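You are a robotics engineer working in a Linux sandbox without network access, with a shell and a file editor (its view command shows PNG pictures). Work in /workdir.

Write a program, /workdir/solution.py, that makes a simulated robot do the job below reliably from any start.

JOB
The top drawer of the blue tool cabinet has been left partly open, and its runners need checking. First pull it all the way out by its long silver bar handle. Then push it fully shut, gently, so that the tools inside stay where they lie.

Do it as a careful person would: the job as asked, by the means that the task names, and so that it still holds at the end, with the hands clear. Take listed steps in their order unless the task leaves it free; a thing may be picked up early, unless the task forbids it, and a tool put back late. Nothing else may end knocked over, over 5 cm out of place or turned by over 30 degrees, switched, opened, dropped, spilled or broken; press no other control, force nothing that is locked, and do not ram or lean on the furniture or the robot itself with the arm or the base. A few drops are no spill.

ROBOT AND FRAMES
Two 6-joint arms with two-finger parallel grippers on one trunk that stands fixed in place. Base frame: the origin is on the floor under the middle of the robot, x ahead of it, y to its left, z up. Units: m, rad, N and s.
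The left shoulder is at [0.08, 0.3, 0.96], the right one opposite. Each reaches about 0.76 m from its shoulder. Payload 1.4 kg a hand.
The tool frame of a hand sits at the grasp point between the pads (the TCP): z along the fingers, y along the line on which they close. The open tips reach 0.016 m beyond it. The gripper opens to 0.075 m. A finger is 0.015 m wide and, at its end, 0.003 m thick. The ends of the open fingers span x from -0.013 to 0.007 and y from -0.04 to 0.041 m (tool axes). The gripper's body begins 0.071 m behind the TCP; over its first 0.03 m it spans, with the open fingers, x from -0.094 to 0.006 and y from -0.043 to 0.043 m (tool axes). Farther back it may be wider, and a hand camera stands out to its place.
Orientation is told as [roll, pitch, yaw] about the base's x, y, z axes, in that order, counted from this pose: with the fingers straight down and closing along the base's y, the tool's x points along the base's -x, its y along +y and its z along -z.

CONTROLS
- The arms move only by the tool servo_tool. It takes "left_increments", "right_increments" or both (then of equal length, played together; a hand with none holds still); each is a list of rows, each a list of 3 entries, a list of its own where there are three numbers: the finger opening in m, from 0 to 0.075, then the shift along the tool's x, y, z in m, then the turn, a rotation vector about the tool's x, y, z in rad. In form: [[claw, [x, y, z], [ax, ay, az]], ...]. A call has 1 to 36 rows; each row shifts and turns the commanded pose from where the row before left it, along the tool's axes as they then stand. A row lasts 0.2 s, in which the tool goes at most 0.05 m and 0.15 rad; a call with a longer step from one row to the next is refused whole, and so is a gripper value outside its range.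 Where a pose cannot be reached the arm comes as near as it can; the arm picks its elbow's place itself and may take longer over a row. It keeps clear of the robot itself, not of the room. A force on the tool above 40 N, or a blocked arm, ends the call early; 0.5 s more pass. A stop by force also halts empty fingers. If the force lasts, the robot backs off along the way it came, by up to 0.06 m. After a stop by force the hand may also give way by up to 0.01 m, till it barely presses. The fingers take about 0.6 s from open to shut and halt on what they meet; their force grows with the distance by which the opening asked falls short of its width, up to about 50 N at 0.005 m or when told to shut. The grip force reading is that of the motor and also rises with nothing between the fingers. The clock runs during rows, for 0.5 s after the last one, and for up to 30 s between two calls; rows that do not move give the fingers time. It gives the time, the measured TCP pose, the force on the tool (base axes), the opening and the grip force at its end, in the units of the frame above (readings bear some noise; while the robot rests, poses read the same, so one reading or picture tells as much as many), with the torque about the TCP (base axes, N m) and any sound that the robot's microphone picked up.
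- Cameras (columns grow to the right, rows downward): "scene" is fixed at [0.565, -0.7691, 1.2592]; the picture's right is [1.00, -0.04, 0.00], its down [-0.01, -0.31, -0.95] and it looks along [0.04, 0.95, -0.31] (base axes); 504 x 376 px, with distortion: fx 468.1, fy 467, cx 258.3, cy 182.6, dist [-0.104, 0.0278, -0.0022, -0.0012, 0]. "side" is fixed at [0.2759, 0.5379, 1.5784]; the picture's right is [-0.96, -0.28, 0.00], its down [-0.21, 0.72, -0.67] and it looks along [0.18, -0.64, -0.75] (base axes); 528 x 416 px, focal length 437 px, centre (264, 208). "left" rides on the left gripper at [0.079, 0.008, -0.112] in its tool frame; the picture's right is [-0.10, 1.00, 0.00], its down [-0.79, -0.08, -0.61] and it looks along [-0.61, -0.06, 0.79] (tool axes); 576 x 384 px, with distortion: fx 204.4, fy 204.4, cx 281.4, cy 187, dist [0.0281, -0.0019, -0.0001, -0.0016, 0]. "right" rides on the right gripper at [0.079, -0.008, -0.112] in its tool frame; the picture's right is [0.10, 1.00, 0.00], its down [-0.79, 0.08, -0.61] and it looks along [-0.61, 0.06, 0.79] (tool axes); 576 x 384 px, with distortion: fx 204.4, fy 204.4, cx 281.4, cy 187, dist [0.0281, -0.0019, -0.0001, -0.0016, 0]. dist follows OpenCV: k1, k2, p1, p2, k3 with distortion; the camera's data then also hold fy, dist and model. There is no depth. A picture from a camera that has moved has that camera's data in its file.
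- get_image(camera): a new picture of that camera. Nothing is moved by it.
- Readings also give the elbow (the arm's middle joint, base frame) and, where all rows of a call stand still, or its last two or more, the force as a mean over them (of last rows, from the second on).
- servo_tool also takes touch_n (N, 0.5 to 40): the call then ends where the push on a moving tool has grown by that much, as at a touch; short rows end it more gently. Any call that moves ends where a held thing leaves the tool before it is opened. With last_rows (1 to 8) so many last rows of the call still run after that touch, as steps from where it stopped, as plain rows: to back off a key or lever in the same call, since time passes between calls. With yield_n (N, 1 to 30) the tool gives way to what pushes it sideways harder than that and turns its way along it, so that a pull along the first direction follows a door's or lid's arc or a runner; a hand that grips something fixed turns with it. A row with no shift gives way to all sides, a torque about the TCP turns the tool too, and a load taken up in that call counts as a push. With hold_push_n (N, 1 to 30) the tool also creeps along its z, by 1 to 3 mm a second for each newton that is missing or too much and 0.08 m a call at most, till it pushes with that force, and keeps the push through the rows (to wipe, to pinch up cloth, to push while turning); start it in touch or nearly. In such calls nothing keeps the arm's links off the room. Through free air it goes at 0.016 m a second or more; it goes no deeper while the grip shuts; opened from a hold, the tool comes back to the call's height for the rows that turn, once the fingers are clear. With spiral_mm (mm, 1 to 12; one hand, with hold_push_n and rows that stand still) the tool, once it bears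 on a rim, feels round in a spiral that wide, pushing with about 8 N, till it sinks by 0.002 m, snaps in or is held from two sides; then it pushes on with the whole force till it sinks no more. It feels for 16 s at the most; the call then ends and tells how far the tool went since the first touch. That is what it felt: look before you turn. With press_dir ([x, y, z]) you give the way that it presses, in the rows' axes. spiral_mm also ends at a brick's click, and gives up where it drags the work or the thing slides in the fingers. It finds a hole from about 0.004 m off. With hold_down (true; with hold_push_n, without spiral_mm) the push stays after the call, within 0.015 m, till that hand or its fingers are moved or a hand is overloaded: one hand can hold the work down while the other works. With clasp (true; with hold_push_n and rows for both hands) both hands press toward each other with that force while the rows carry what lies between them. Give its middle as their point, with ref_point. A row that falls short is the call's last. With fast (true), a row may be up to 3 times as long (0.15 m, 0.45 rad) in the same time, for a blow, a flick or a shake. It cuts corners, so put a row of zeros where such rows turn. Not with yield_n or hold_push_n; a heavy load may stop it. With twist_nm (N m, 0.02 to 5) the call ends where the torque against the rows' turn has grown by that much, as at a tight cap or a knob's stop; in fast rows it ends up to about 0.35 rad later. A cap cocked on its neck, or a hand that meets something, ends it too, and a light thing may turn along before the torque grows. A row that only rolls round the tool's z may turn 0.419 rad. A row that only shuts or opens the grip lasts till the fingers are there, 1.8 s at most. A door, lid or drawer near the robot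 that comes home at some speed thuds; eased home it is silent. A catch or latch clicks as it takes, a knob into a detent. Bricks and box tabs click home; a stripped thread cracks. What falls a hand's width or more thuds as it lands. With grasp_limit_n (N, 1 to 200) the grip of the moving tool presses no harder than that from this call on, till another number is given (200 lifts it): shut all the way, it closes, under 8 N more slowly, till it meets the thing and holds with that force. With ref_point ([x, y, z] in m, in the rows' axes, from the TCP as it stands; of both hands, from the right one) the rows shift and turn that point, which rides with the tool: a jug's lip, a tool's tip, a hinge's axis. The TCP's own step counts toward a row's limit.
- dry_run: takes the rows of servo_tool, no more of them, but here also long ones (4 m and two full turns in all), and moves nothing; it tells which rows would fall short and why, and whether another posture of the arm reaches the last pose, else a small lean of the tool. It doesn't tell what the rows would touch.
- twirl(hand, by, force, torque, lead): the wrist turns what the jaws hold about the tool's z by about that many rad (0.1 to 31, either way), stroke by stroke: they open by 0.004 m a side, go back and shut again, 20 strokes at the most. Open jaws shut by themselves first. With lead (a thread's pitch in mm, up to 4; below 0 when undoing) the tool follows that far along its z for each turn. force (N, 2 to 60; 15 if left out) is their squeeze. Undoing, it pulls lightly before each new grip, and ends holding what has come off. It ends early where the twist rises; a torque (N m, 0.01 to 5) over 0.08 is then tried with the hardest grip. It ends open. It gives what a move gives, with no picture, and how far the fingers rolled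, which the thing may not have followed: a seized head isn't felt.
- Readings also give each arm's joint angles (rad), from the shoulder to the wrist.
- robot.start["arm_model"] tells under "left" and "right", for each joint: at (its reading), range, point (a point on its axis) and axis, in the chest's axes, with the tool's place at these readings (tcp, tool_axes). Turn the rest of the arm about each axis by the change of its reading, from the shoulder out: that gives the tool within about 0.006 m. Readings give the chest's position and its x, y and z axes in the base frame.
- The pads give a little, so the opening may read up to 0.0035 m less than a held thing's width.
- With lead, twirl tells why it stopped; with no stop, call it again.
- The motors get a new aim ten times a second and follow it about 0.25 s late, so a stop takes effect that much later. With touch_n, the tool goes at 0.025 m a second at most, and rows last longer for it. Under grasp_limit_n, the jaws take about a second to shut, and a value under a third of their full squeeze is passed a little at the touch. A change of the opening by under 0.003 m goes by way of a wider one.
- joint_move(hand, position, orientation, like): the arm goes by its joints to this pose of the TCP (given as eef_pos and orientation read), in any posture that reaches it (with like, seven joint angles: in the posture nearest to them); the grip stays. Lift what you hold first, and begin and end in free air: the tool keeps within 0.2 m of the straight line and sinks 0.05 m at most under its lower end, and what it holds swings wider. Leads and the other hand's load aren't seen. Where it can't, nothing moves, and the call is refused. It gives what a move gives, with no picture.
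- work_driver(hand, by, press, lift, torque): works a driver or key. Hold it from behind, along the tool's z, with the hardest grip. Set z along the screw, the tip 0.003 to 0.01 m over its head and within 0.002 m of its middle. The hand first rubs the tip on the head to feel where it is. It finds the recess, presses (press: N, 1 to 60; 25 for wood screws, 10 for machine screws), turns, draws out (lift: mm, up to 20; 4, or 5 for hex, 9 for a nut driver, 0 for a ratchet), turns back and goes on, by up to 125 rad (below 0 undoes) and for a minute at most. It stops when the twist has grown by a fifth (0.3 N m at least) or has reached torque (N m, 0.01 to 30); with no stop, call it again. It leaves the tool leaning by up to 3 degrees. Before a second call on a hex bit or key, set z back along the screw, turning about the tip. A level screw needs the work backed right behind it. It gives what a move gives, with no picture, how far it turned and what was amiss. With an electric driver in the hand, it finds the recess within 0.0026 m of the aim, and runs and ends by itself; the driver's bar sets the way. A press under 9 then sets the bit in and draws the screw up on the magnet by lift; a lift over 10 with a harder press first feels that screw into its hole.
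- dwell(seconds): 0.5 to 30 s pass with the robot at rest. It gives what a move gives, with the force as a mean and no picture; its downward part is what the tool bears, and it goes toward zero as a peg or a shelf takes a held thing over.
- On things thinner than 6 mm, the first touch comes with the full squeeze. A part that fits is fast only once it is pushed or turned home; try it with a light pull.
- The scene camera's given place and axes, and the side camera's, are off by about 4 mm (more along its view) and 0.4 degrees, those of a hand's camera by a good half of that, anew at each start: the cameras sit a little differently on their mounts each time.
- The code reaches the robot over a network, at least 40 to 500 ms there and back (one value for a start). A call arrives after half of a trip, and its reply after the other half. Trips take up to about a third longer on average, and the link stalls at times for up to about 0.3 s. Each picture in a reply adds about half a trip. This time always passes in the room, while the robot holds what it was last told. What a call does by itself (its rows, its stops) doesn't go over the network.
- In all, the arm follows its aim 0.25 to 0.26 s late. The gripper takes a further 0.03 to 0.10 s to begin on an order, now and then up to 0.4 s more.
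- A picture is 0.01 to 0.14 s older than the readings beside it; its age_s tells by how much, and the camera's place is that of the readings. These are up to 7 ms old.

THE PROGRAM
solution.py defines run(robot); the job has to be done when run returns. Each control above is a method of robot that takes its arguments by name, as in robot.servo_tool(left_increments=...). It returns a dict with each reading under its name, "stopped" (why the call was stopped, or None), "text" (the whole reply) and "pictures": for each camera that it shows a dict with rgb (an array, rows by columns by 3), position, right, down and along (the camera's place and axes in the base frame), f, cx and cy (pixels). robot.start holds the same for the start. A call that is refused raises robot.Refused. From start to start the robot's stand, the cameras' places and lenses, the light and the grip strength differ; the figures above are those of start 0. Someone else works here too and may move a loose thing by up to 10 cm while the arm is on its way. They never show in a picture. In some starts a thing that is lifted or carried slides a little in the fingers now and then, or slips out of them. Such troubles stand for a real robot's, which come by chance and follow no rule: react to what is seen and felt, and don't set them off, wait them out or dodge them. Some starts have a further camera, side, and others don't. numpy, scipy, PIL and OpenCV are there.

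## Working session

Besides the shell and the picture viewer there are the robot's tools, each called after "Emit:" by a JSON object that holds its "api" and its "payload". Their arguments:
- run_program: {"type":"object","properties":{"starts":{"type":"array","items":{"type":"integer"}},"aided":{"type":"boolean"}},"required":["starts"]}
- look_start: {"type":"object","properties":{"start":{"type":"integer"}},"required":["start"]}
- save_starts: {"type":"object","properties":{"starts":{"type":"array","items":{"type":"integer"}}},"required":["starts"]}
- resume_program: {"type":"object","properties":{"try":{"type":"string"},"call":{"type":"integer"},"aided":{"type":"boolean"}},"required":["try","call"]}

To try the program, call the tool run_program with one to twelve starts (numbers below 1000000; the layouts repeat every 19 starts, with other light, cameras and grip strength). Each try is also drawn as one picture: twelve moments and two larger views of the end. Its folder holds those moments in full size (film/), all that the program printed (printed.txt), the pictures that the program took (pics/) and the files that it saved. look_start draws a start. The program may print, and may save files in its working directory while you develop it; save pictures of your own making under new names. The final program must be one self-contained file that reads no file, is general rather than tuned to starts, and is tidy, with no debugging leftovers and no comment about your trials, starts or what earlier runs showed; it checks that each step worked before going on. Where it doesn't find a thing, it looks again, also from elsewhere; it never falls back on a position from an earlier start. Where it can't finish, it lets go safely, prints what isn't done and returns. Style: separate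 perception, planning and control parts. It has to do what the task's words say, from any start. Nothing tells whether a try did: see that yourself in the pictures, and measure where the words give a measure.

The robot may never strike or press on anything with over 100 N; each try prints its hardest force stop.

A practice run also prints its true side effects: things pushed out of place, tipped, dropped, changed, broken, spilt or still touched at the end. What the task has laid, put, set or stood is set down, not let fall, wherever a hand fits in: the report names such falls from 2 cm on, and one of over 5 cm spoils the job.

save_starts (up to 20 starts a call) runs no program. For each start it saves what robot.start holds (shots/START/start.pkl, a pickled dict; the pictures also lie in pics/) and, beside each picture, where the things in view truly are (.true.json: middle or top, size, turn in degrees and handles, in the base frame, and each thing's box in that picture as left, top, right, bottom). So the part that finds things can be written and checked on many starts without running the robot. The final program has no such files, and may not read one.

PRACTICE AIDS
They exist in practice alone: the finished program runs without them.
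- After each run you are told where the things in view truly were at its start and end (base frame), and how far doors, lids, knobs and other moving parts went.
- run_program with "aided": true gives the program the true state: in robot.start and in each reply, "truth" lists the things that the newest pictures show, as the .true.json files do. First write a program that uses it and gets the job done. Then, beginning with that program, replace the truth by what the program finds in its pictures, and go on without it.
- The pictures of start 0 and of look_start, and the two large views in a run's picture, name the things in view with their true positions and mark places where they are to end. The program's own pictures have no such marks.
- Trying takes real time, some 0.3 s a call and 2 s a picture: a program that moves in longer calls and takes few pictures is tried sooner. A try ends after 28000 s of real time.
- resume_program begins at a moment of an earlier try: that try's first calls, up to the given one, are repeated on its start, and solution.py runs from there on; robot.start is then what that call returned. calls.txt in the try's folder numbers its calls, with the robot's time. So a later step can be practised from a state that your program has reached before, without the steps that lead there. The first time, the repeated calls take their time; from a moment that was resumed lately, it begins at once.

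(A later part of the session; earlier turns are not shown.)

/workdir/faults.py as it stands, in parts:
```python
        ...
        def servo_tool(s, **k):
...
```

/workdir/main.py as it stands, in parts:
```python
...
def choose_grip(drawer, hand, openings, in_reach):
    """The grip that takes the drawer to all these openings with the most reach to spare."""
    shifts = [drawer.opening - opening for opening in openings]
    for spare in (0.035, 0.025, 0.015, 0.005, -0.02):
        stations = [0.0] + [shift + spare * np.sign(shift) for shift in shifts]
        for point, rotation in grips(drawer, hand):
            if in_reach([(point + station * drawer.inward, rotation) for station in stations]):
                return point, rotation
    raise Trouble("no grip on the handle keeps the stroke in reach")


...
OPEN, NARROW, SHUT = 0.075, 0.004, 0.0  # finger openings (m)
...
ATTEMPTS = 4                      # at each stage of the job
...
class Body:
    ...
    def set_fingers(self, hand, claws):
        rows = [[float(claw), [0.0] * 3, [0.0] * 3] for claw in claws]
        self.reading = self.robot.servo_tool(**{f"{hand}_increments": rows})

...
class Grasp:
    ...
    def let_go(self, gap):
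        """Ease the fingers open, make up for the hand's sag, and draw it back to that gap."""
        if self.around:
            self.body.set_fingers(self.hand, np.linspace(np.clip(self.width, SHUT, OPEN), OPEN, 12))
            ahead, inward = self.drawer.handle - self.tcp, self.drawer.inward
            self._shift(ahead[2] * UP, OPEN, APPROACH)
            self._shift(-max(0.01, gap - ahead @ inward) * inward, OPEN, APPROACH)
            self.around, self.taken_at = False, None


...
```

```bash
cd /workdir && for s in 32 38 39 23; do tail -12 runs/013_start$s/out.txt | cut -c1-170; echo; done
```

```text
 145.3 _persist/_push/_feel/_drive r n=1 d=0.0012 [0.7815, -0.0721, 0.9199] F [-8.1, -1.8, 0.7] w 0.026 q [ 0.85 -0.49  1.59] [0.0084] []
 146.1 _persist/_push/_feel/_drive r n=1 d=0.0012 [0.7829, -0.072, 0.9199] F [-8.0, -1.7, 0.7] w 0.026 q [ 0.83 -0.49  1.59] [0.0071] ['heard: click (injected)']
 147.0 _push/_feel/_seat/_drive r n=1 d=0.0012 [0.7838, -0.0722, 0.92] F [-7.9, -1.8, 1.1] w 0.026 q [ 0.82 -0.48  1.59] [0.0057] []
 147.8 _push/_feel/_seat/_drive r n=1 d=0.0012 [0.7854, -0.072, 0.9199] F [-9.1, -1.2, 0.6] w 0.026 q [ 0.8  -0.47  1.59] [0.0043] []
 148.7 _push/_feel/_seat/_drive r n=1 d=0.0012 [0.787, -0.0721, 0.9198] F [-8.8, -2.9, 0.5] w 0.0259 q [ 0.78 -0.46  1.59] [0.0028] []
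 149.5 _push/_feel/_seat/_drive r n=1 d=0.0012 [0.7886, -0.072, 0.9197] F [-11.5, -3.8, 1.4] w 0.0259 q [ 0.76 -0.45  1.59] [0.0014] []
 150.4 _push/_feel/_seat/_drive r n=1 d=0.0012 [0.7892, -0.0721, 0.9199] F [-18.6, -5.2, 2.2] w 0.0259 q [ 0.75 -0.44  1.59] [0.0007] ['heard: click']
 153.8 <module>/let_go/set_fingers r n=12 d=0.0000 [0.7862, -0.071, 0.8985] F [-16.1, -5.2, 1.3] w 0.0745 q [ 0.75 -0.38  1.62] [0.0002] []
 154.8 let_go r n=2 d=0.0189 [0.786, -0.071, 0.9004] F [-2.0, -0.4, -6.2] w 0.0748 q [ 0.75 -0.36  1.62] [0.0002] []
 158.7 let_go r n=16 d=0.1541 [0.6348, -0.0743, 0.9075] F [3.2, -0.3, -2.8] w 0.0749 q [ 1.86 -0.93  1.63] [0.0002] []
 162.6 survey r n=16 d=0.3148 [0.3673, -0.182, 1.0688] F [1.5, 0.0, -0.1] w 0.0038 q [1.68 0.99 0.2 ] [0.0002] []
    locate_drawer Drawer(handle=array([ 0.7667, -0.0348,  0.9179]), inward=array([0.9994, 0.0351, 0.    ]), length=np.float64(0.5769662169820287), opening=np.float64(1.21

 142.9 _push/_feel/_seat/_drive r n=1 d=0.0012 [0.7212, -0.0397, 0.911] F [-7.9, -2.3, 1.1] w 0.025 q [ 1.28 -0.69  1.64] [0.0123] []
 143.8 _push/_feel/_seat/_drive r n=1 d=0.0012 [0.7232, -0.0397, 0.9109] F [-7.2, -2.1, -0.5] w 0.025 q [ 1.26 -0.68  1.64] [0.0102] []
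 144.6 _push/_feel/_seat/_drive r n=1 d=0.0012 [0.7251, -0.0395, 0.9109] F [-7.2, -2.4, 1.2] w 0.025 q [ 1.25 -0.67  1.64] [0.0084] []
 145.4 _push/_feel/_seat/_drive r n=1 d=0.0012 [0.727, -0.0397, 0.9108] F [-6.3, -2.7, 1.9] w 0.025 q [ 1.24 -0.66  1.64] [0.0064] []
 146.3 _push/_feel/_seat/_drive r n=1 d=0.0012 [0.727, -0.0397, 0.9109] F [-6.2, -2.0, 1.4] w 0.025 q [ 1.24 -0.66  1.64] [0.0064] []
 147.1 _push/_feel/_seat/_drive r n=1 d=0.0012 [0.7283, -0.0397, 0.911] F [-5.9, -1.6, 1.6] w 0.025 q [ 1.23 -0.66  1.64] [0.0054] []
 147.9 _push/_feel/_seat/_drive r n=1 d=0.0012 [0.7292, -0.0397, 0.9111] F [-7.3, -2.2, 1.8] w 0.025 q [ 1.22 -0.66  1.64] [0.0043] []
 151.8 <module>/let_go/set_fingers r n=12 d=0.0000 [0.7304, -0.04, 0.9104] F [-5.8, -2.5, 2.1] w 0.0749 q [ 1.21 -0.64  1.64] [0.0015] []
 152.6 let_go r n=1 d=0.0001 [0.7307, -0.0401, 0.9109] F [-6.3, -3.0, 1.0] w 0.0749 q [ 1.21 -0.64  1.64] [0.0015] []
 156.4 let_go r n=16 d=0.1561 [0.5749, -0.0424, 0.8958] F [3.2, 0.0, -0.2] w 0.0749 q [ 2.05 -1.07  1.66] [0.0016] []
 160.2 survey r n=16 d=0.3072 [0.3646, -0.2406, 1.068] F [-2.4, 0.4, -4.5] w 0.0046 q [1.74 0.99 0.02] [0.0016] []
    locate_drawer Drawer(handle=array([ 0.7121, -0.0942,  0.9192]), inward=array([0.9998, 0.0207, 0.    ]), length=np.float64(0.5749628882982928), opening=np.float64(0.00

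 136.4 _push/_feel/_seat/_drive r n=1 d=0.0012 [0.7727, -0.0423, 0.9327] F [-1.3, -0.3, -2.9] w 0.0271 q [ 0.83 -0.43  1.7 ] [0.0084] []
 137.4 _push/_feel/_seat/_drive r n=1 d=0.0012 [0.7733, -0.0431, 0.9321] F [-10.1, -4.9, -1.5] w 0.0271 q [ 0.83 -0.42  1.7 ] [0.0081] []
 138.3 _push/_feel/_seat/_drive r n=1 d=0.0012 [0.7752, -0.043, 0.9323] F [-10.7, -4.4, -1.8] w 0.0271 q [ 0.8  -0.41  1.7 ] [0.0061] []
 139.2 _push/_feel/_seat/_drive r n=1 d=0.0012 [0.7766, -0.0433, 0.9323] F [-10.5, -3.7, -1.4] w 0.0271 q [ 0.78 -0.4   1.7 ] [0.0047] []
 140.2 _push/_feel/_seat/_drive r n=1 d=0.0012 [0.778, -0.0426, 0.9324] F [-10.1, -4.0, -1.7] w 0.0272 q [ 0.76 -0.39  1.7 ] [0.0034] []
 141.1 _push/_feel/_seat/_drive r n=1 d=0.0012 [0.7791, -0.0432, 0.9324] F [-10.4, -4.3, -0.8] w 0.0272 q [ 0.75 -0.38  1.7 ] [0.0024] []
 142.1 _push/_feel/_seat/_drive r n=1 d=0.0012 [0.7808, -0.0434, 0.9331] F [-0.6, -0.5, -3.5] w 0.0272 q [ 0.73 -0.38  1.7 ] [0.0011] ['heard: click']
 143.9 <module>/let_go/set_fingers r n=12 d=0.0000 [0.7805, -0.0425, 0.9327] F [-2.8, -0.9, -1.5] w 0.0273 q [ 0.73 -0.39  1.7 ] [0.0009] ['right hand out of reach, appro
 145.3 let_go r n=1 d=0.0009 [0.7808, -0.0436, 0.9325] F [-0.9, 0.3, 0.8] w 0.075 q [ 0.73 -0.39  1.7 ] [0.0009] []
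 149.2 let_go r n=16 d=0.1539 [0.6286, -0.0445, 0.9186] F [4.8, 1.3, -3.1] w 0.075 q [ 1.83 -0.94  1.71] [0.0009] []
 153.1 survey r n=16 d=0.3160 [0.3665, -0.1983, 1.0686] F [2.7, 0.0, 0.3] w 0.0029 q [1.7  0.99 0.16] [0.0009] []
    locate_drawer Drawer(handle=array([ 0.7756, -0.0539,  0.9139]), inward=array([ 0.9996, -0.0296,  0.    ]), length=np.float64(0.5797470719311798), opening=np.float64(0

 178.9 _persist/_push/_feel/_drive r n=1 d=0.0012 [0.7854, -0.1294, 0.9156] F [-14.6, -2.6, 1.4] w 0.0265 q [ 0.98 -0.5   1.64] [0.0062] []
 179.8 _persist/_push/_feel/_drive r n=1 d=0.0012 [0.7865, -0.1289, 0.9163] F [-7.6, -0.8, 0.1] w 0.0264 q [ 0.97 -0.5   1.64] [0.0051] []
 180.6 _persist/_push/_feel/_drive r n=1 d=0.0012 [0.7877, -0.1293, 0.9161] F [-7.1, -1.2, -0.9] w 0.0266 q [ 0.96 -0.5   1.64] [0.0039] []
 181.5 _persist/_push/_feel/_drive r n=1 d=0.0012 [0.7888, -0.1293, 0.916] F [-6.8, -0.5, -0.2] w 0.0265 q [ 0.94 -0.5   1.64] [0.0027] []
 182.3 _persist/_push/_feel/_drive r n=1 d=0.0012 [0.7899, -0.1294, 0.9162] F [-9.0, -0.9, 0.1] w 0.0265 q [ 0.93 -0.49  1.64] [0.0017] []
 183.2 _persist/_push/_feel/_drive r n=1 d=0.0012 [0.7908, -0.1292, 0.9162] F [-9.7, -1.8, -0.2] w 0.0265 q [ 0.92 -0.49  1.64] [0.0008] ['heard: click']
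 184.0 _push/_feel/_seat/_drive r n=1 d=0.0012 [0.7921, -0.1294, 0.9155] F [-26.5, -4.6, -0.3] w 0.0265 q [ 0.91 -0.48  1.64] [-0.0] []
 187.5 <module>/let_go/set_fingers r n=12 d=0.0000 [0.791, -0.1298, 0.904] F [-10.7, -1.6, 1.5] w 0.0745 q [ 0.9  -0.43  1.6 ] [-0.0] []
 188.3 let_go r n=1 d=0.0098 [0.7911, -0.1297, 0.9048] F [-4.4, -1.0, -1.9] w 0.0745 q [ 0.9  -0.43  1.6 ] [-0.0] []
 192.3 let_go r n=16 d=0.1562 [0.6386, -0.1276, 0.9068] F [0.9, -0.4, -1.0] w 0.0747 q [ 1.94 -0.96  1.61] [-0.0] []
 195.9 survey r n=15 d=0.3130 [0.3659, -0.2021, 1.0682] F [-1.1, -1.9, -4.1] w 0.0045 q [1.7  1.   0.14] [-0.0] []
    locate_drawer Drawer(handle=array([ 0.779 , -0.0513,  0.9145]), inward=array([ 0.9999, -0.0141,  0.    ]), length=np.float64(0.5830946563884013), opening=np.float64(-
```

```bash
cd /workdir && grep -n "out of reach" runs/01[1-3]_*/out.txt | cut -c1-330; tail -10 runs/013_start39/calls.txt; cat > solution.py <<'EOF'
import numpy as np
def run(robot):
    print(robot.start['text'])
    z=[0.,0.,0.]
    w=robot.start['right_grip_width']
    r=robot.servo_tool(right_increments=[[float(c),z,z] for c in np.linspace(w,0.075,12)])
    print(r['text']); print('STOPPED',r['stopped'])
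    r=robot.servo_tool(right_increments=[[float(c),z,z] for c in np.linspace(w,0.075,12)])
    print(r['text']); print('STOPPED',r['stopped'])
EOF
```

```text
runs/011_start34/out.txt:145: 249.2 <module>/let_go/set_fingers r n=5 d=0.0000 [0.7774, -0.068, 0.9221] F [0.1, 0.3, -0.4] w 0.0749 q [ 0.88 -0.48  1.57] [0.0027] ["right hand out of reach, approached as far as the arm can: row 1 (row 1: the arm can't take that pose from thi"]
runs/012_start30/out.txt:86: 109.5 push_shut/_persist/_take/halt_at r n=4 d=0.0379 [0.2885, -0.057, 0.922] F [1.3, -0.7, -1.6] w 0.0749 q [ 2.86 -0.92  2.06] [0.375] ['right hand out of reach, approached as far as the arm can: row 2 (row 2: joint 6 at its end (1 is at the shoul']
runs/012_start35/out.txt:71: 124.7 push_shut/_persist/_take/halt_at r n=4 d=0.0337 [0.2952, -0.031, 0.9208] F [0.8, 1.2, 0.2] w 0.0749 q [ 2.76 -0.9   2.06] [0.375] ['right hand out of reach, approached as far as the arm can: row 2 (row 2: joint 6 at its end (1 is at the shoul']
runs/013_start39/out.txt:95: 143.9 <module>/let_go/set_fingers r n=12 d=0.0000 [0.7805, -0.0425, 0.9327] F [-2.8, -0.9, -1.5] w 0.0273 q [ 0.73 -0.39  1.7 ] [0.0009] ['right hand out of reach, approached as far as the arm can: row 1 (row 1: the arm is stretched; short by 0.0 m ']
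96 139.2 s servo_tool
97 140.2 s servo_tool
98 141.1 s servo_tool
99 142.1 s servo_tool
100 143.9 s servo_tool
101 145.3 s servo_tool
102 149.2 s servo_tool
103 153.1 s servo_tool
104 153.3 s get_image
105 153.7 s get_image
```

Emit:
{"api": "resume_program", "payload": {"try": "013_start39", "call": 99, "aided": true}}

```text
start 39: the program ran to its end; ended at 145 s after 2 calls; force stops 0; side effects: none; picture: runs/014_start39/film.png
truly, at the start (base frame, m): top tool cabinet drawer middle [0.852, -0.05, 0.852], slid to 0.08 (shut 0.0, open 0.375)
truly, at the end (base frame, m): top tool cabinet drawer middle [0.932, -0.05, 0.852], slid to 0.0002 (shut 0.0, open 0.375); kitchen scale tare button middle [0.912, 0.065, 0.979], slid to -0.0 (shut 0.0, open 0.002); hex key set middle [0.949, 0.01, 0.833], turned 175.0 degrees; stubby screwdriver middle [0.939, -0.08, 0.835], turned -175.0 degrees; second tool cabinet drawer middle [0.932, -0.05, 0.726], slid to 0.0 (shut 0.0, open 0.375); nut driver middle [0.999, -0.17, 0.834], turned 178.0 degrees; kitchen scale middle [0.998, 0.12, 0.969], turned -90.0 degrees; pliers middle [0.978, 0.138, 0.827], turned -178.0 degrees; soda crystals tub middle [0.988, -0.25, 1.014], turned -90.0 degrees; contact cleaner can middle [1.088, -0.1, 1.041], turned -100.0 degrees; flat screwdriver middle [0.999, -0.26, 0.834], turned -178.0 degrees; lid middle [0.988, -0.25, 1.066], turned -90.0 degrees; third tool cabinet drawer middle [0.932, -0.05, 0.599], slid to 0.0 (shut 0.0, open 0.375); lid middle [1.088, -0.1, 1.113], turned -100.0 degrees
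truly, parts that move: top tool cabinet drawer slides from 0 (shut) to 375 (open) mm: 80 at the start, 0.2 to 375 on the way, 0.2 at the end; kitchen scale tare button slides from 0 (shut) to 2 (open) mm: -0 at the start, -0 to -0 on the way, -0 at the end; second tool cabinet drawer slides from 0 (shut) to 375 (open) mm: 0 at the start, 0 to 0 on the way, 0 at the end; third tool cabinet drawer slides from 0 (shut) to 375 (open) mm: 0 at the start, 0 to 0 on the way, 0 at the end
left_finger_force: 0.0
left_joint angles: [-0.777, -0.23, 0.0, 1.7, 1.07, 0.904, -0.74]
left_elbow: [0.0293, 0.2714, 1.2169]
right_eef_pos: [0.7807, -0.039, 0.932]
right_orientation: [1.449, 0.072, -1.572]
right_contact_force: [-20.2, -9.2, 0.2]
right_torque: [0.92, -1.23, 0.38]
right_grip_width: 0.0278
right_finger_force: 44.3
right_joint angles: [0.37, 1.351, 0.0, 0.696, -0.347, 1.932, 1.688]
right_elbow: [0.3183, -0.1996, 1.0193]
right joints allow a turn about the tool's z of: [0.349, -0.873]
chest position: [-0.0001, -0.0001, 0.9601]
chest axes: [[1.0, 0.0, 0.0], [0.0, 1.0, 0.0001], [0.0, -0.0001, 1.0]]
heard: click
t: 141.5
left_eef_pos: [0.3275, 0.4513, 1.0997]
left_orientation: [0.009, -0.867, -0.18]
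left_contact_force: [1.1, -0.6, -0.4]
left_mean force: [0.22, -0.22, -0.17]
left_torque: [0.01, 0.0, 0.0]
left_grip_width: 0.0041
left_finger_force: 0.1
left_joint angles: [-0.777, -0.23, 0.0, 1.7, 1.07, 0.904, -0.738]
left_elbow: [0.0293, 0.2714, 1.2169]
right_eef_pos: [0.7808, -0.0385, 0.9324]
right_orientation: [1.457, 0.105, -1.569]
right_contact_force: [-1.4, 0.3, -0.2]
right_mean force: [0.02, -0.13, 0.29]
right_torque: [-0.06, 0.1, 0.0]
right_grip_width: 0.028
right_finger_force: 0.1
right_joint angles: [0.37, 1.356, 0.0, 0.698, -0.363, 1.925, 1.717]
right_elbow: [0.3167, -0.2019, 1.0138]
right hand out of reach, approached as far as the arm can: row 1 (row 1: the arm is stretched; short by 0.0 m and 0.105 rad)
right joints allow a turn about the tool's z of: [0.349, -1.047]
chest position: [-0.0001, -0.0, 0.9601]
chest axes: [[1.0, 0.0, 0.0], [0.0, 1.0, 0.0], [0.0, 0.0, 1.0]]
STOPPED None
t: 145.1
left_eef_pos: [0.3275, 0.4513, 1.0997]
left_orientation: [0.009, -0.867, -0.18]
left_contact_force: [0.5, 0.5, 0.2]
left_mean force: [0.11, -0.04, -0.02]
left_torque: [0.0, 0.01, 0.0]
left_grip_width: 0.0041
left_finger_force: 0.0
left_joint angles: [-0.777, -0.23, 0.0, 1.7, 1.07, 0.904, -0.738]
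left_elbow: [0.0293, 0.2714, 1.2169]
right_eef_pos: [0.7808, -0.038, 0.9326]
right_orientation: [1.457, 0.105, -1.569]
right_contact_force: [-0.6, -0.7, -0.6]
right_mean force: [-0.5, -0.4, 0.0]
right_torque: [0.05, 0.0, -0.02]
right_grip_width: 0.0751
right_finger_force: 0.0
right_joint angles: [0.37, 1.356, 0.0, 0.698, -0.363, 1.927, 1.717]
right_elbow: [0.3167, -0.2019, 1.0138]
right joints allow a turn about the tool's z of: [0.349, -1.047]
chest position: [-0.0001, -0.0, 0.9601]
chest axes: [[1.0, 0.0, 0.0], [0.0, 1.0, 0.0], [0.0, 0.0, 1.0]]
STOPPED None
```

```bash
cd /workdir && grep -v "_feel/_drive" runs/013_start39/out.txt | cut -c1-240 | sed -n 5,52p
```

```text
   7.6 survey r n=6 d=0.1556 [0.3449, -0.0745, 1.0697] F [-4.0, -6.6, -6.6] w 0.0041 q [1.43 1.13 0.49] [0.08] []
    locate_drawer Drawer(handle=array([ 0.6916, -0.0487,  0.9133]), inward=array([ 0.9995, -0.0303,  0.    ]), length=np.float64(0.5685137932197857), opening=np.float64(0.06837606065323398))
  11.1 face_handle l n=8 d=0.2238 [0.3277, 0.4506, 1.0984] F [-0.6, -2.4, -2.2] w 0.0041 q [ 1.71  1.06 -0.74] [0.08] []
  15.0 face_handle r n=16 d=0.2479 [0.5426, -0.0374, 0.9122] F [-3.4, -3.8, 3.8] w 0.075 q [ 2.16 -1.09  1.66] [0.08] []
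  16.8 pull_out/_persist/_take/_find r n=3 d=0.0211 [0.5427, -0.0377, 0.9287] F [1.2, 0.6, -3.7] w 0.075 q [ 2.16 -1.04  1.66] [0.08] []
  18.5 pull_out/_persist/_take/_find r n=3 d=0.0246 [0.5425, -0.0393, 0.949] F [-3.6, -1.8, -1.9] w 0.075 q [ 2.16 -0.95  1.66] [0.08] []
    measure_lip [ 0.1566 -0.0204]
   dry ['right hand would fall short: row 17 (row 17: the arm is stretched; short by 0.007 m and 0.0 rad; no clear post']
   dry ['every row is in reach']
    choose_grip (array([ 0.6982, -0.07  ,  0.9286]), array([[ 0.0303,  0.1391,  0.9898],       [ 0.9995, -0.0042, -0.03  ],       [ 0.    ,  0.9903, -0.1392]]))
  21.6 pull_out/_persist/_take/halt_at r n=7 d=0.0685 [0.5996, -0.0647, 0.94] F [-3.3, -1.9, 1.2] w 0.075 q [ 2.   -0.96  1.66] [0.08] []
    measure_lip [ 0.0974 -0.0107]
  24.3 pull_out/_persist/_take/halt_at r n=6 d=0.0584 [0.6569, -0.0682, 0.931] F [-0.9, 0.9, -1.1] w 0.075 q [ 1.74 -0.85  1.65] [0.08] []
    measure_lip [ 0.042  -0.0009]
  26.5 pull_out/_persist/_take/halt_at r n=5 d=0.0471 [0.7037, -0.0704, 0.9338] F [-5.8, -2.0, 1.7] w 0.075 q [ 1.48 -0.72  1.62] [0.08] []
    measure_lip [-0.0065 -0.0037]
  29.2 pull_out/_persist/_take/set_fingers r n=5 d=0.0000 [0.7046, -0.0703, 0.9305] F [-6.0, -3.3, -0.5] w 0.0284 q [ 1.47 -0.73  1.69] [0.0783] []
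  39.0 _persist/_pull/_glide/_drive r n=15 d=0.0600 [0.6363, -0.0682, 0.9308] F [8.5, 1.8, -2.0] w 0.0271 q [ 1.85 -0.96  1.72] [0.1448] []
  42.6 _persist/_pull/_glide/_drive r n=15 d=0.0600 [0.6366, -0.0689, 0.93] F [0.2, 0.3, 0.4] w 0.0268 q [ 1.85 -0.96  1.73] [0.1448] []
  49.9 _persist/_pull/_glide/_drive r n=15 d=0.0600 [0.5663, -0.0678, 0.9296] F [6.0, 1.6, -0.7] w 0.0261 q [ 2.16 -1.17  1.73] [0.2138] []
  53.7 _persist/_pull/_glide/_drive r n=15 d=0.0600 [0.5066, -0.0674, 0.9287] F [7.3, 1.0, -3.1] w 0.0262 q [ 2.39 -1.29  1.75] [0.2735] []
  57.6 _persist/_pull/_glide/_drive r n=15 d=0.0600 [0.4473, -0.0668, 0.928] F [6.1, -1.2, -3.8] w 0.0265 q [ 2.59 -1.38  1.78] [0.3326] []
  61.0 _persist/_pull/_glide/_drive r n=15 d=0.0600 [0.4053, -0.067, 0.9266] F [1.7, -0.8, -0.8] w 0.0265 q [ 2.71 -1.42  1.81] [0.375] ['stopped in row 13 (right hand): the force on the tool changed by as much as was asked; the commanded p
  84.1 push_shut/_persist/let_go/set_fingers r n=12 d=0.0000 [0.3662, -0.066, 0.9339] F [1.0, 0.8, -2.9] w 0.0752 q [ 2.81 -1.4   1.84] [0.375] []
  85.0 push_shut/_persist/let_go r n=1 d=0.0073 [0.3663, -0.0659, 0.9295] F [0.0, -0.4, 5.6] w 0.0752 q [ 2.81 -1.44  1.84] [0.375] []
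  86.0 push_shut/_persist/let_go r n=1 d=0.0100 [0.3571, -0.0651, 0.9259] F [1.5, 0.7, 0.6] w 0.0752 q [ 2.83 -1.44  1.84] [0.375] []
    measure_lip [0.0432 0.    ]
   dry ['every row is in reach']
    choose_grip (array([ 0.4006, -0.04  ,  0.9259]), array([[ 0.0123,  0.1392,  0.9902],       [ 0.9999, -0.0017, -0.0122],       [ 0.    ,  0.9903, -0.1392]]))
  88.3 push_shut/_persist/_take/halt_at r n=4 d=0.0371 [0.3297, -0.0417, 0.9231] F [1.1, -1.9, -3.1] w 0.0752 q [ 2.79 -1.21  1.86] [0.375] []
  89.7 push_shut/_persist/_take/halt_at r n=3 d=0.0300 [0.3576, -0.0417, 0.9272] F [-2.6, -0.8, 1.9] w 0.0752 q [ 2.74 -1.24  1.81] [0.375] []
    measure_lip [ 0.0437 -0.0013]
  91.9 push_shut/_persist/_take/halt_at r n=5 d=0.0488 [0.4065, -0.0393, 0.9288] F [-2.5, -1.3, 1.1] w 0.0752 q [ 2.62 -1.25  1.75] [0.375] []
    measure_lip [-0.0047 -0.0022]
  94.6 push_shut/_persist/_take/set_fingers r n=5 d=0.0000 [0.4061, -0.0392, 0.9261] F [-2.4, -2.2, 0.2] w 0.0284 q [ 2.62 -1.25  1.8 ] [0.3745] []
 104.1 _persist/_push/_glide/_drive r n=15 d=0.0600 [0.4784, -0.0411, 0.9274] F [-7.2, -4.3, -1.9] w 0.0277 q [ 2.42 -1.2   1.77] [0.3033] []
 107.8 _persist/_push/_glide/_drive r n=15 d=0.0600 [0.5391, -0.0418, 0.9285] F [-7.5, -5.7, -2.2] w 0.0277 q [ 2.2  -1.1   1.74] [0.2427] []
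 111.6 _persist/_push/_glide/_drive r n=15 d=0.0600 [0.6001, -0.0422, 0.9292] F [-7.7, -3.9, -2.0] w 0.0276 q [ 1.95 -0.98  1.72] [0.1815] []
 115.3 _persist/_push/_glide/_drive r n=15 d=0.0600 [0.6621, -0.043, 0.9303] F [-9.7, -4.5, -1.2] w 0.0278 q [ 1.65 -0.84  1.71] [0.1194] []
 119.1 _persist/_push/_glide/_drive r n=15 d=0.0600 [0.724, -0.0426, 0.931] F [-15.5, -6.4, -2.3] w 0.0272 q [ 1.27 -0.65  1.7 ] [0.0572] []
 121.2 _persist/_push/_glide/_drive r n=7 d=0.0275 [0.7523, -0.0429, 0.9318] F [-10.0, -4.6, -0.8] w 0.0272 q [ 1.04 -0.53  1.7 ] [0.0288] []
 135.4 _push/_feel/_seat/_drive r n=1 d=0.0012 [0.7712, -0.0431, 0.9321] F [-11.2, -5.1, -1.5] w 0.0271 q [ 0.85 -0.44  1.7 ] [0.0101] []
 136.4 _push/_feel/_seat/_drive r n=1 d=0.0012 [0.7727, -0.0423, 0.9327] F [-1.3, -0.3, -2.9] w 0.0271 q [ 0.83 -0.43  1.7 ] [0.0084] []
 137.4 _push/_feel/_seat/_drive r n=1 d=0.0012 [0.7733, -0.0431, 0.9321] F [-10.1, -4.9, -1.5] w 0.0271 q [ 0.83 -0.42  1.7 ] [0.0081] []
 138.3 _push/_feel/_seat/_drive r n=1 d=0.0012 [0.7752, -0.043, 0.9323] F [-10.7, -4.4, -1.8] w 0.0271 q [ 0.8  -0.41  1.7 ] [0.0061] []
 139.2 _push/_feel/_seat/_drive r n=1 d=0.0012 [0.7766, -0.0433, 0.9323] F [-10.5, -3.7, -1.4] w 0.0271 q [ 0.78 -0.4   1.7 ] [0.0047] []
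 140.2 _push/_feel/_seat/_drive r n=1 d=0.0012 [0.778, -0.0426, 0.9324] F [-10.1, -4.0, -1.7] w 0.0272 q [ 0.76 -0.39  1.7 ] [0.0034] []
 141.1 _push/_feel/_seat/_drive r n=1 d=0.0012 [0.7791, -0.0432, 0.9324] F [-10.4, -4.3, -0.8] w 0.0272 q [ 0.75 -0.38  1.7 ] [0.0024] []
```

```bash
cd /workdir && python3 - <<'EOF'
s=open('main.py').read()
def rep(old,new):
    global s
    assert s.count(old)==1,old
    s=s.replace(old,new)
rep('''            self.body.set_fingers(self.hand, np.linspace(np.clip(self.width, SHUT, OPEN), OPEN, 12))
''','''            for _ in range(ATTEMPTS):
                if self.width < OPEN - 0.005:
                    self.body.set_fingers(self.hand, np.linspace(abs(self.width), OPEN, 12)[1:])
''')
rep("for spare in (0.035, 0.025, 0.015, 0.005, -0.02):","for spare in (0.05, 0.035, 0.02, 0.005, -0.02):")
open('main.py','w').write(s)
EOF
cat main.py devwrap.py > solution.py; python3 -c "import solution"; awk 'length>100' main.py
```

```text
(no output)
```

Emit:
{"api": "run_program", "payload": {"starts": [20,23,26,29,30,32,34,39,21,24,25,27], "aided": true}}

```text
start 20: the program ran to its end; ended at 141 s after 79 calls; force stops 0; side effects: none; picture: runs/015_start20/film.png
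truly, at the start (base frame, m): top tool cabinet drawer middle [0.852, -0.05, 0.852], slid to 0.08 (shut 0.0, open 0.375)
truly, at the end (base frame, m): top tool cabinet drawer middle [0.932, -0.05, 0.852], slid to 0.0 (shut 0.0, open 0.375)
truly, parts that move: top tool cabinet drawer slides from 0 (shut) to 375 (open) mm: 80 at the start, -0 to 375 on the way, 0 at the end; kitchen scale tare button slides from 0 (shut) to 2 (open) mm: -0 at the start, -0 to -0 on the way, -0 at the end; second tool cabinet drawer slides from 0 (shut) to 375 (open) mm: 0 at the start, 0 to 0 on the way, 0 at the end; third tool cabinet drawer slides from 0 (shut) to 375 (open) mm: 0 at the start, 0 to 0 on the way, 0 at the end
The drawer is out at its stop, about 0.37 m.
The drawer is shut, flush with the others, and the hands are clear.

start 23: the program ran to its end; ended at 113 s after 89 calls; force stops 0; side effects: none; picture: runs/015_start23/film.png
truly, at the start (base frame, m): top tool cabinet drawer middle [0.852, -0.05, 0.852], slid to 0.08 (shut 0.0, open 0.375)
truly, at the end (base frame, m): top tool cabinet drawer middle [0.932, -0.05, 0.852], slid to 0.0001 (shut 0.0, open 0.375)
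truly, parts that move: top tool cabinet drawer slides from 0 (shut) to 375 (open) mm: 80 at the start, -0 to 375 on the way, 0.1 at the end; kitchen scale tare button slides from 0 (shut) to 2 (open) mm: -0 at the start, -0 to -0 on the way, -0 at the end; second tool cabinet drawer slides from 0 (shut) to 375 (open) mm: 0 at the start, 0 to 0 on the way, 0 at the end; third tool cabinet drawer slides from 0 (shut) to 375 (open) mm: 0 at the start, 0 to 0 on the way, 0 at the end
The drawer is out at its stop, about 0.38 m.
The drawer is shut, flush with the others, and the hands are clear.

start 26: the program ran to its end; ended at 112 s after 87 calls; force stops 1, the hardest at 40 N; side effects: none; picture: runs/015_start26/film.png
truly, at the start (base frame, m): top tool cabinet drawer middle [0.852, -0.05, 0.852], slid to 0.08 (shut 0.0, open 0.375)
truly, at the end (base frame, m): top tool cabinet drawer middle [0.932, -0.05, 0.852], slid to -0.0 (shut 0.0, open 0.375)
truly, parts that move: top tool cabinet drawer slides from 0 (shut) to 375 (open) mm: 80 at the start, -0 to 375 on the way, -0 at the end; kitchen scale tare button slides from 0 (shut) to 2 (open) mm: -0 at the start, -0 to -0 on the way, -0 at the end; second tool cabinet drawer slides from 0 (shut) to 375 (open) mm: 0 at the start, 0 to 0 on the way, 0 at the end; third tool cabinet drawer slides from 0 (shut) to 375 (open) mm: 0 at the start, 0 to 0 on the way, 0 at the end
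The drawer is out at its stop, about 0.37 m.
The drawer is shut, flush with the others, and the hands are clear.

start 29: the program ran to its end; ended at 123 s after 84 calls; force stops 0; side effects: none; picture: runs/015_start29/film.png
truly, at the start (base frame, m): top tool cabinet drawer middle [0.852, -0.05, 0.852], slid to 0.08 (shut 0.0, open 0.375)
truly, at the end (base frame, m): top tool cabinet drawer middle [0.932, -0.05, 0.852], slid to 0.0002 (shut 0.0, open 0.375)
truly, parts that move: top tool cabinet drawer slides from 0 (shut) to 375 (open) mm: 80 at the start, -0 to 375 on the way, 0.2 at the end; kitchen scale tare button slides from 0 (shut) to 2 (open) mm: -0 at the start, -0 to -0 on the way, -0 at the end; second tool cabinet drawer slides from 0 (shut) to 375 (open) mm: 0 at the start, 0 to 0 on the way, 0 at the end; third tool cabinet drawer slides from 0 (shut) to 375 (open) mm: 0 at the start, 0 to 0 on the way, 0 at the end
The drawer is out at its stop, about 0.36 m.
The drawer is shut, flush with the others, and the hands are clear.

start 30: the program ran to its end; ended at 135 s after 99 calls; force stops 0; side effects: none; picture: runs/015_start30/film.png
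truly, at the start (base frame, m): top tool cabinet drawer middle [0.802, -0.05, 0.852], slid to 0.08 (shut 0.0, open 0.375)
truly, at the end (base frame, m): top tool cabinet drawer middle [0.882, -0.05, 0.852], slid to 0.0001 (shut 0.0, open 0.375)
truly, parts that move: top tool cabinet drawer slides from 0 (shut) to 375 (open) mm: 80 at the start, -0 to 375 on the way, 0.1 at the end; kitchen scale tare button slides from 0 (shut) to 2 (open) mm: -0 at the start, -0 to -0 on the way, -0 at the end; second tool cabinet drawer slides from 0 (shut) to 375 (open) mm: 0 at the start, 0 to 0 on the way, 0 at the end; third tool cabinet drawer slides from 0 (shut) to 375 (open) mm: 0 at the start, 0 to 0 on the way, 0 at the end
The drawer is out at its stop, about 0.36 m.
The drawer is shut, flush with the others, and the hands are clear.

start 32: the program ran to its end; ended at 108 s after 90 calls; force stops 1, the hardest at 41 N; side effects: none; picture: runs/015_start32/film.png
truly, at the start (base frame, m): top tool cabinet drawer middle [0.852, -0.05, 0.852], slid to 0.08 (shut 0.0, open 0.375)
truly, at the end (base frame, m): top tool cabinet drawer middle [0.931, -0.05, 0.852], slid to 0.0008 (shut 0.0, open 0.375)
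truly, parts that move: top tool cabinet drawer slides from 0 (shut) to 375 (open) mm: 80 at the start, 0.8 to 375 on the way, 0.8 at the end; kitchen scale tare button slides from 0 (shut) to 2 (open) mm: -0 at the start, -0 to -0 on the way, -0 at the end; second tool cabinet drawer slides from 0 (shut) to 375 (open) mm: 0 at the start, 0 to 0 on the way, 0 at the end; third tool cabinet drawer slides from 0 (shut) to 375 (open) mm: 0 at the start, 0 to 0 on the way, 0 at the end
The drawer is out at its stop, about 0.38 m.
The drawer is shut, flush with the others, and the hands are clear.

start 34: the program ran to its end; ended at 151 s after 82 calls; force stops 0; side effects: none; picture: runs/015_start34/film.png
truly, at the start (base frame, m): top tool cabinet drawer middle [0.852, -0.05, 0.852], slid to 0.08 (shut 0.0, open 0.375)
truly, at the end (base frame, m): top tool cabinet drawer middle [0.932, -0.05, 0.852], slid to 0.0 (shut 0.0, open 0.375)
truly, parts that move: top tool cabinet drawer slides from 0 (shut) to 375 (open) mm: 80 at the start, -0 to 375 on the way, 0 at the end; kitchen scale tare button slides from 0 (shut) to 2 (open) mm: -0 at the start, -0 to -0 on the way, -0 at the end; second tool cabinet drawer slides from 0 (shut) to 375 (open) mm: 0 at the start, 0 to 0 on the way, 0 at the end; third tool cabinet drawer slides from 0 (shut) to 375 (open) mm: 0 at the start, 0 to 0 on the way, 0 at the end
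The drawer is out at its stop, about 0.37 m.
The drawer is shut, flush with the others, and the hands are clear.

start 39: the program ran to its end; ended at 120 s after 76 calls; force stops 0; side effects: none; picture: runs/015_start39/film.png
truly, at the start (base frame, m): top tool cabinet drawer middle [0.852, -0.05, 0.852], slid to 0.08 (shut 0.0, open 0.375)
truly, at the end (base frame, m): top tool cabinet drawer middle [0.932, -0.05, 0.852], slid to 0.0001 (shut 0.0, open 0.375)
truly, parts that move: top tool cabinet drawer slides from 0 (shut) to 375 (open) mm: 80 at the start, -0 to 375 on the way, 0.1 at the end; kitchen scale tare button slides from 0 (shut) to 2 (open) mm: -0 at the start, -0 to -0 on the way, -0 at the end; second tool cabinet drawer slides from 0 (shut) to 375 (open) mm: 0 at the start, 0 to 0 on the way, 0 at the end; third tool cabinet drawer slides from 0 (shut) to 375 (open) mm: 0 at the start, 0 to 0 on the way, 0 at the end
The drawer is out at its stop, about 0.37 m.
The drawer is shut, flush with the others, and the hands are clear.

start 21: the program ran to its end; ended at 116 s after 77 calls; force stops 0; side effects: none; picture: runs/015_start21/film.png
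truly, at the start (base frame, m): top tool cabinet drawer middle [0.802, -0.05, 0.852], slid to 0.08 (shut 0.0, open 0.375)
truly, at the end (base frame, m): top tool cabinet drawer middle [0.882, -0.05, 0.852], slid to 0.0001 (shut 0.0, open 0.375)
truly, parts that move: top tool cabinet drawer slides from 0 (shut) to 375 (open) mm: 80 at the start, -0 to 375 on the way, 0.1 at the end; kitchen scale tare button slides from 0 (shut) to 2 (open) mm: -0 at the start, -0 to -0 on the way, -0 at the end; second tool cabinet drawer slides from 0 (shut) to 375 (open) mm: 0 at the start, 0 to 0 on the way, 0 at the end; third tool cabinet drawer slides from 0 (shut) to 375 (open) mm: 0 at the start, 0 to 0 on the way, 0 at the end
The drawer is out at its stop, about 0.37 m.
The drawer is shut, flush with the others, and the hands are clear.

start 24: the program ran to its end; ended at 134 s after 78 calls; force stops 0; side effects: none; picture: runs/015_start24/film.png
truly, at the start (base frame, m): top tool cabinet drawer middle [0.802, -0.05, 0.852], slid to 0.08 (shut 0.0, open 0.375)
truly, at the end (base frame, m): top tool cabinet drawer middle [0.882, -0.05, 0.852], slid to 0.0 (shut 0.0, open 0.375)
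truly, parts that move: top tool cabinet drawer slides from 0 (shut) to 375 (open) mm: 80 at the start, -0 to 375 on the way, 0 at the end; kitchen scale tare button slides from 0 (shut) to 2 (open) mm: -0 at the start, -0 to -0 on the way, -0 at the end; second tool cabinet drawer slides from 0 (shut) to 375 (open) mm: 0 at the start, 0 to 0 on the way, 0 at the end; third tool cabinet drawer slides from 0 (shut) to 375 (open) mm: 0 at the start, 0 to 0 on the way, 0 at the end
The drawer is out at its stop, about 0.37 m.
The drawer is shut, flush with the others, and the hands are clear.

start 25: the program ran to its end; ended at 118 s after 80 calls; force stops 0; side effects: none; picture: runs/015_start25/film.png
truly, at the start (base frame, m): top tool cabinet drawer middle [0.802, -0.1, 0.852], slid to 0.08 (shut 0.0, open 0.375)
truly, at the end (base frame, m): top tool cabinet drawer middle [0.881, -0.1, 0.852], slid to 0.0004 (shut 0.0, open 0.375)
truly, parts that move: top tool cabinet drawer slides from 0 (shut) to 375 (open) mm: 80 at the start, 0.4 to 375 on the way, 0.4 at the end; kitchen scale tare button slides from 0 (shut) to 2 (open) mm: -0 at the start, -0 to -0 on the way, -0 at the end; second tool cabinet drawer slides from 0 (shut) to 375 (open) mm: 0 at the start, 0 to 0 on the way, 0 at the end; third tool cabinet drawer slides from 0 (shut) to 375 (open) mm: 0 at the start, 0 to 0 on the way, 0 at the end
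The drawer is out at its stop, about 0.37 m.
The drawer is shut, flush with the others, and the hands are clear.

start 27: the program ran to its end; ended at 120 s after 80 calls; force stops 0; side effects: none; picture: runs/015_start27/film.png
truly, at the start (base frame, m): top tool cabinet drawer middle [0.802, -0.05, 0.852], slid to 0.08 (shut 0.0, open 0.375)
truly, at the end (base frame, m): top tool cabinet drawer middle [0.882, -0.05, 0.852], slid to 0.0 (shut 0.0, open 0.375)
truly, parts that move: top tool cabinet drawer slides from 0 (shut) to 375 (open) mm: 80 at the start, 0 to 375 on the way, 0 at the end; kitchen scale tare button slides from 0 (shut) to 2 (open) mm: -0 at the start, -0 to -0 on the way, -0 at the end; second tool cabinet drawer slides from 0 (shut) to 375 (open) mm: 0 at the start, 0 to 0 on the way, 0 at the end; third tool cabinet drawer slides from 0 (shut) to 375 (open) mm: 0 at the start, 0 to 0 on the way, 0 at the end
The drawer is out at its stop, about 0.37 m.
The drawer is shut, flush with the others, and the hands are clear.
```

```bash
cd /workdir && python3 summ.py 'runs/015_*'; for s in 26 32; do grep -n -B6 -A3 "passed its limit" runs/015_start$s/out.txt | cut -c1-250; grep choose_grip runs/015_start$s/out.txt; done; grep -h choose_grip runs/015_*/out.txt | cut -c1-100
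```

```text
start20 open [0.0711, -0.001] looks 4 dry 3 trouble 0 y -0.1 nudge [0.0787] w 0.0268 0.0281 Fpull 26.0 Fcreep -17.7 Fseat [-20.1] Fz 7.9 j4 1.31 j6 1.85 elb 0.98 stops 1 click [[0.0007]] set()
start21 open [0.0658, -0.0004] looks 4 dry 1 trouble 0 y -0.04 nudge [0.0799] w 0.0265 0.0274 Fpull 31.0 Fcreep -16.3 Fseat [-18.0] Fz 10.5 j4 1.2 j6 1.92 elb 1.27 stops 1 click [[0.0007]] set()
start23 open [0.0703, 0.0007] looks 4 dry 18 trouble 0 y -0.1 nudge [0.0798] w 0.0255 0.027 Fpull 27.8 Fcreep -20.1 Fseat [-29.6] Fz 5.8 j4 1.44 j6 1.74 elb 0.82 stops 1 click [[0.0004]] set()
start24 open [0.0681, -0.0] looks 4 dry 1 trouble 0 y -0.04 nudge [0.0793] w 0.0269 0.0278 Fpull 30.1 Fcreep -15.4 Fseat [-10.2, -13.2, -27.0] Fz 7.5 j4 1.21 j6 1.92 elb 1.21 stops 1 click [[0.0009]] set()
start25 open [0.0679, 0.0] looks 4 dry 2 trouble 0 y -0.07 nudge [0.0796] w 0.025 0.0255 Fpull 27.1 Fcreep -15.8 Fseat [-15.0] Fz 3.0 j4 1.35 j6 1.86 elb 1.27 stops 1 click [[0.0011]] set()
start26 open [0.0691, 0.0002] looks 4 dry 10 trouble 0 y -0.13 nudge [0.0798] w 0.0282 0.03 Fpull 30.0 Fcreep -17.4 Fseat [-12.8, -31.3] Fz 11.0 j4 1.23 j6 1.75 elb 1.0 stops 2 click [[0.0002]] set()
start27 open [0.0685, -0.0] looks 4 dry 1 trouble 0 y -0.04 nudge [0.0799] w 0.0251 0.0266 Fpull 26.6 Fcreep -15.5 Fseat [-11.4, -16.7] Fz 5.2 j4 1.3 j6 1.83 elb 1.08 stops 1 click [[0.0]] set()
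start29 open [0.0701, -0.0005] looks 4 dry 3 trouble 0 y -0.1 nudge [0.08] w 0.0261 0.0269 Fpull 28.9 Fcreep -18.3 Fseat [-11.1, -26.9] Fz 5.7 j4 1.38 j6 1.71 elb 0.97 stops 1 click [[0.001]] set()
start30 open [0.0652, 0.0] looks 4 dry 16 trouble 0 y -0.04 nudge [0.08] w 0.0253 0.0259 Fpull 26.7 Fcreep -14.9 Fseat [-9.6, -25.5] Fz 3.0 j4 1.15 j6 1.97 elb 1.28 stops 1 click [[0.0009]] set()
start32 open [0.0693, 0.0007] looks 4 dry 25 trouble 0 y -0.13 nudge [0.0798] w 0.0303 0.0325 Fpull 27.0 Fcreep -19.5 Fseat [-21.0] Fz 12.4 j4 1.3 j6 1.68 elb 0.92 stops 2 click [[0.001]] set()
start34 open [0.0724, 0.0005] looks 4 dry 10 trouble 0 y -0.13 nudge [0.0798] w 0.0274 0.0287 Fpull 24.5 Fcreep -16.7 Fseat [-10.3, -22.7] Fz 9.6 j4 1.31 j6 1.68 elb 0.97 stops 1 click [[0.0002]] set()
start39 open [0.0687, 0.0003] looks 4 dry 5 trouble 0 y -0.13 nudge [0.0792] w 0.0273 0.0287 Fpull 27.0 Fcreep -18.3 Fseat [-11.6, -18.2] Fz 9.6 j4 1.42 j6 1.8 elb 1.02 stops 1 click [[0.0012]] set()
35-  43.7 _persist/_pull/_feel/_drive r n=2 d=0.0030 [0.4046, -0.124, 0.9275] F [12.0, 0.4, -1.0] w 0.0298 q [ 2.86 -1.23  1.74] [0.375] []
36-  44.7 _persist/_pull/_feel/_drive r n=2 d=0.0030 [0.4043, -0.1238, 0.9277] F [15.0, 0.6, -3.3] w 0.0298 q [ 2.86 -1.23  1.74] [0.375] []
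37-  45.7 _persist/_pull/_feel/_drive r n=2 d=0.0030 [0.4041, -0.1237, 0.9277] F [17.8, 1.4, -2.6] w 0.0298 q [ 2.86 -1.23  1.74] [0.375] []
38-  46.6 _persist/_pull/_feel/_drive r n=2 d=0.0030 [0.4037, -0.1231, 0.9281] F [24.1, 2.3, -10.2] w 0.0298 q [ 2.86 -1.22  1.74] [0.375] []
39-  47.6 _persist/_pull/_feel/_drive r n=2 d=0.0030 [0.402, -0.1239, 0.9267] F [28.5, 2.5, -11.0] w 0.0298 q [ 2.87 -1.22  1.74] [0.375] []
40-  48.6 _persist/_pull/_feel/_drive r n=2 d=0.0030 [0.4018, -0.1239, 0.9267] F [30.0, 3.7, -9.4] w 0.0298 q [ 2.87 -1.22  1.74] [0.375] []
41:  49.7 _persist/_pull/_feel/_drive r n=2 d=0.0030 [0.4049, -0.1241, 0.9271] F [3.3, 0.2, 1.0] w 0.0298 q [ 2.86 -1.22  1.74] [0.375] ['stopped in row 2 (right hand): the force on the tool passed its limit at 40 N (the readings are from after the']
42-  50.7 _persist/_pull/_feel/_drive r n=2 d=0.0030 [0.4045, -0.124, 0.9273] F [8.9, 0.1, 0.3] w 0.0298 q [ 2.86 -1.22  1.74] [0.375] []
43-  51.7 _persist/_pull/_feel/_drive r n=2 d=0.0030 [0.4042, -0.1235, 0.9274] F [14.0, -0.1, -1.5] w 0.0297 q [ 2.86 -1.22  1.74] [0.375] []
44-  52.8 _persist/_pull/_feel/_drive r n=2 d=0.0030 [0.4038, -0.1232, 0.9277] F [21.0, 0.1, -8.7] w 0.0297 q [ 2.86 -1.22  1.75] [0.375] []
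    choose_grip (array([ 0.7006, -0.13  ,  0.9268]), array([[-0.0069,  0.1908,  0.9816],       [ 1.    ,  0.0013,  0.0067],       [ 0.    ,  0.9816, -0.1908]]))
79-  91.7 _persist/_push/_feel/_drive r n=1 d=0.0012 [0.784, -0.1286, 0.9212] F [-13.6, -4.0, 0.1] w 0.0318 q [ 0.96 -0.41  1.58] [0.0047] []
80-  92.6 _persist/_push/_feel/_drive r n=1 d=0.0012 [0.7848, -0.1276, 0.9216] F [-4.9, -0.8, -0.3] w 0.0318 q [ 0.95 -0.4   1.58] [0.0036] []
81-  93.4 _persist/_push/_feel/_drive r n=1 d=0.0012 [0.7862, -0.128, 0.9218] F [-7.8, -1.9, -1.2] w 0.0318 q [ 0.94 -0.39  1.58] [0.0022] []
82-  94.3 _persist/_push/_feel/_drive r n=1 d=0.0012 [0.7875, -0.1278, 0.9215] F [-16.3, -4.9, 0.3] w 0.0318 q [ 0.92 -0.39  1.58] [0.0012] []
83-  95.2 _persist/_push/_feel/_drive r n=1 d=0.0012 [0.7881, -0.128, 0.9211] F [-19.5, -4.6, -0.1] w 0.0318 q [ 0.92 -0.38  1.58] [0.001] ['heard: click']
84-  96.0 _push/_feel/_seat/_drive r n=1 d=0.0012 [0.7882, -0.1285, 0.9211] F [-21.0, -4.8, 0.2] w 0.0318 q [ 0.92 -0.38  1.58] [0.0009] []
85:  99.4 _run_code/<module>/let_go/set_fingers r n=11 d=0.0000 [0.7825, -0.1302, 0.902] F [-7.7, -1.6, 1.8] w 0.075 q [ 0.95 -0.35  1.58] [0.0008] ['stopped in row 11 (right hand): the force on the tool passed its limit at 41 N (the readings are fro
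86- 100.5 <module>/let_go r n=2 d=0.0151 [0.7816, -0.1304, 0.903] F [-3.1, -0.3, -1.7] w 0.075 q [ 0.95 -0.33  1.58] [0.0008] []
87- 104.3 <module>/let_go r n=16 d=0.1542 [0.6292, -0.1346, 0.9037] F [4.9, 1.2, -2.9] w 0.0751 q [ 1.97 -0.84  1.6 ] [0.0008] []
88- 108.0 <module>/survey r n=15 d=0.3065 [0.3663, -0.1852, 1.0679] F [1.1, -2.0, -2.7] w 0.0047 q [1.68 0.99 0.19] [0.0008] []
    choose_grip (array([ 0.7115, -0.13  ,  0.9154]), array([[-0.0328,  0.1907,  0.9811],       [ 0.9995,  0.0063,  0.0322],       [ 0.    ,  0.9816, -0.1908]]))
    choose_grip (array([ 0.6897, -0.1   ,  0.9294]), array([[ 0.0484,  0.139 ,  0.9891],       [ 0.9
    choose_grip (array([ 0.6415, -0.04  ,  0.9257]), array([[-0.0016,  0.1392,  0.9903],       [ 1. 
    choose_grip (array([ 0.709, -0.1  ,  0.915]), array([[ 0.0103,  0.1392,  0.9902],       [ 0.9999
    choose_grip (array([ 0.6471, -0.04  ,  0.9257]), array([[ 0.0072,  0.1392,  0.9902],       [ 1. 
    choose_grip (array([ 0.6476, -0.07  ,  0.909 ]), array([[ 0.0369,  0.1391,  0.9896],       [ 0.9
    choose_grip (array([ 0.7006, -0.13  ,  0.9268]), array([[-0.0069,  0.1908,  0.9816],       [ 1. 
    choose_grip (array([ 0.6589, -0.04  ,  0.9088]), array([[-0.0035,  0.1392,  0.9903],       [ 1. 
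    choose_grip (array([ 0.6887, -0.1   ,  0.9179]), array([[ 0.0111,  0.1392,  0.9902],       [ 0.9
    choose_grip (array([ 0.6332, -0.04  ,  0.9258]), array([[ 0.0279,  0.1391,  0.9899],       [ 0.9
    choose_grip (array([ 0.7115, -0.13  ,  0.9154]), array([[-0.0328,  0.1907,  0.9811],       [ 0.9
    choose_grip (array([ 0.6986, -0.13  ,  0.9174]), array([[ 0.0155,  0.1908,  0.9815],       [ 0.9
    choose_grip (array([ 0.7006, -0.13  ,  0.9283]), array([[ 0.0268,  0.1391,  0.9899],       [ 0.9
```

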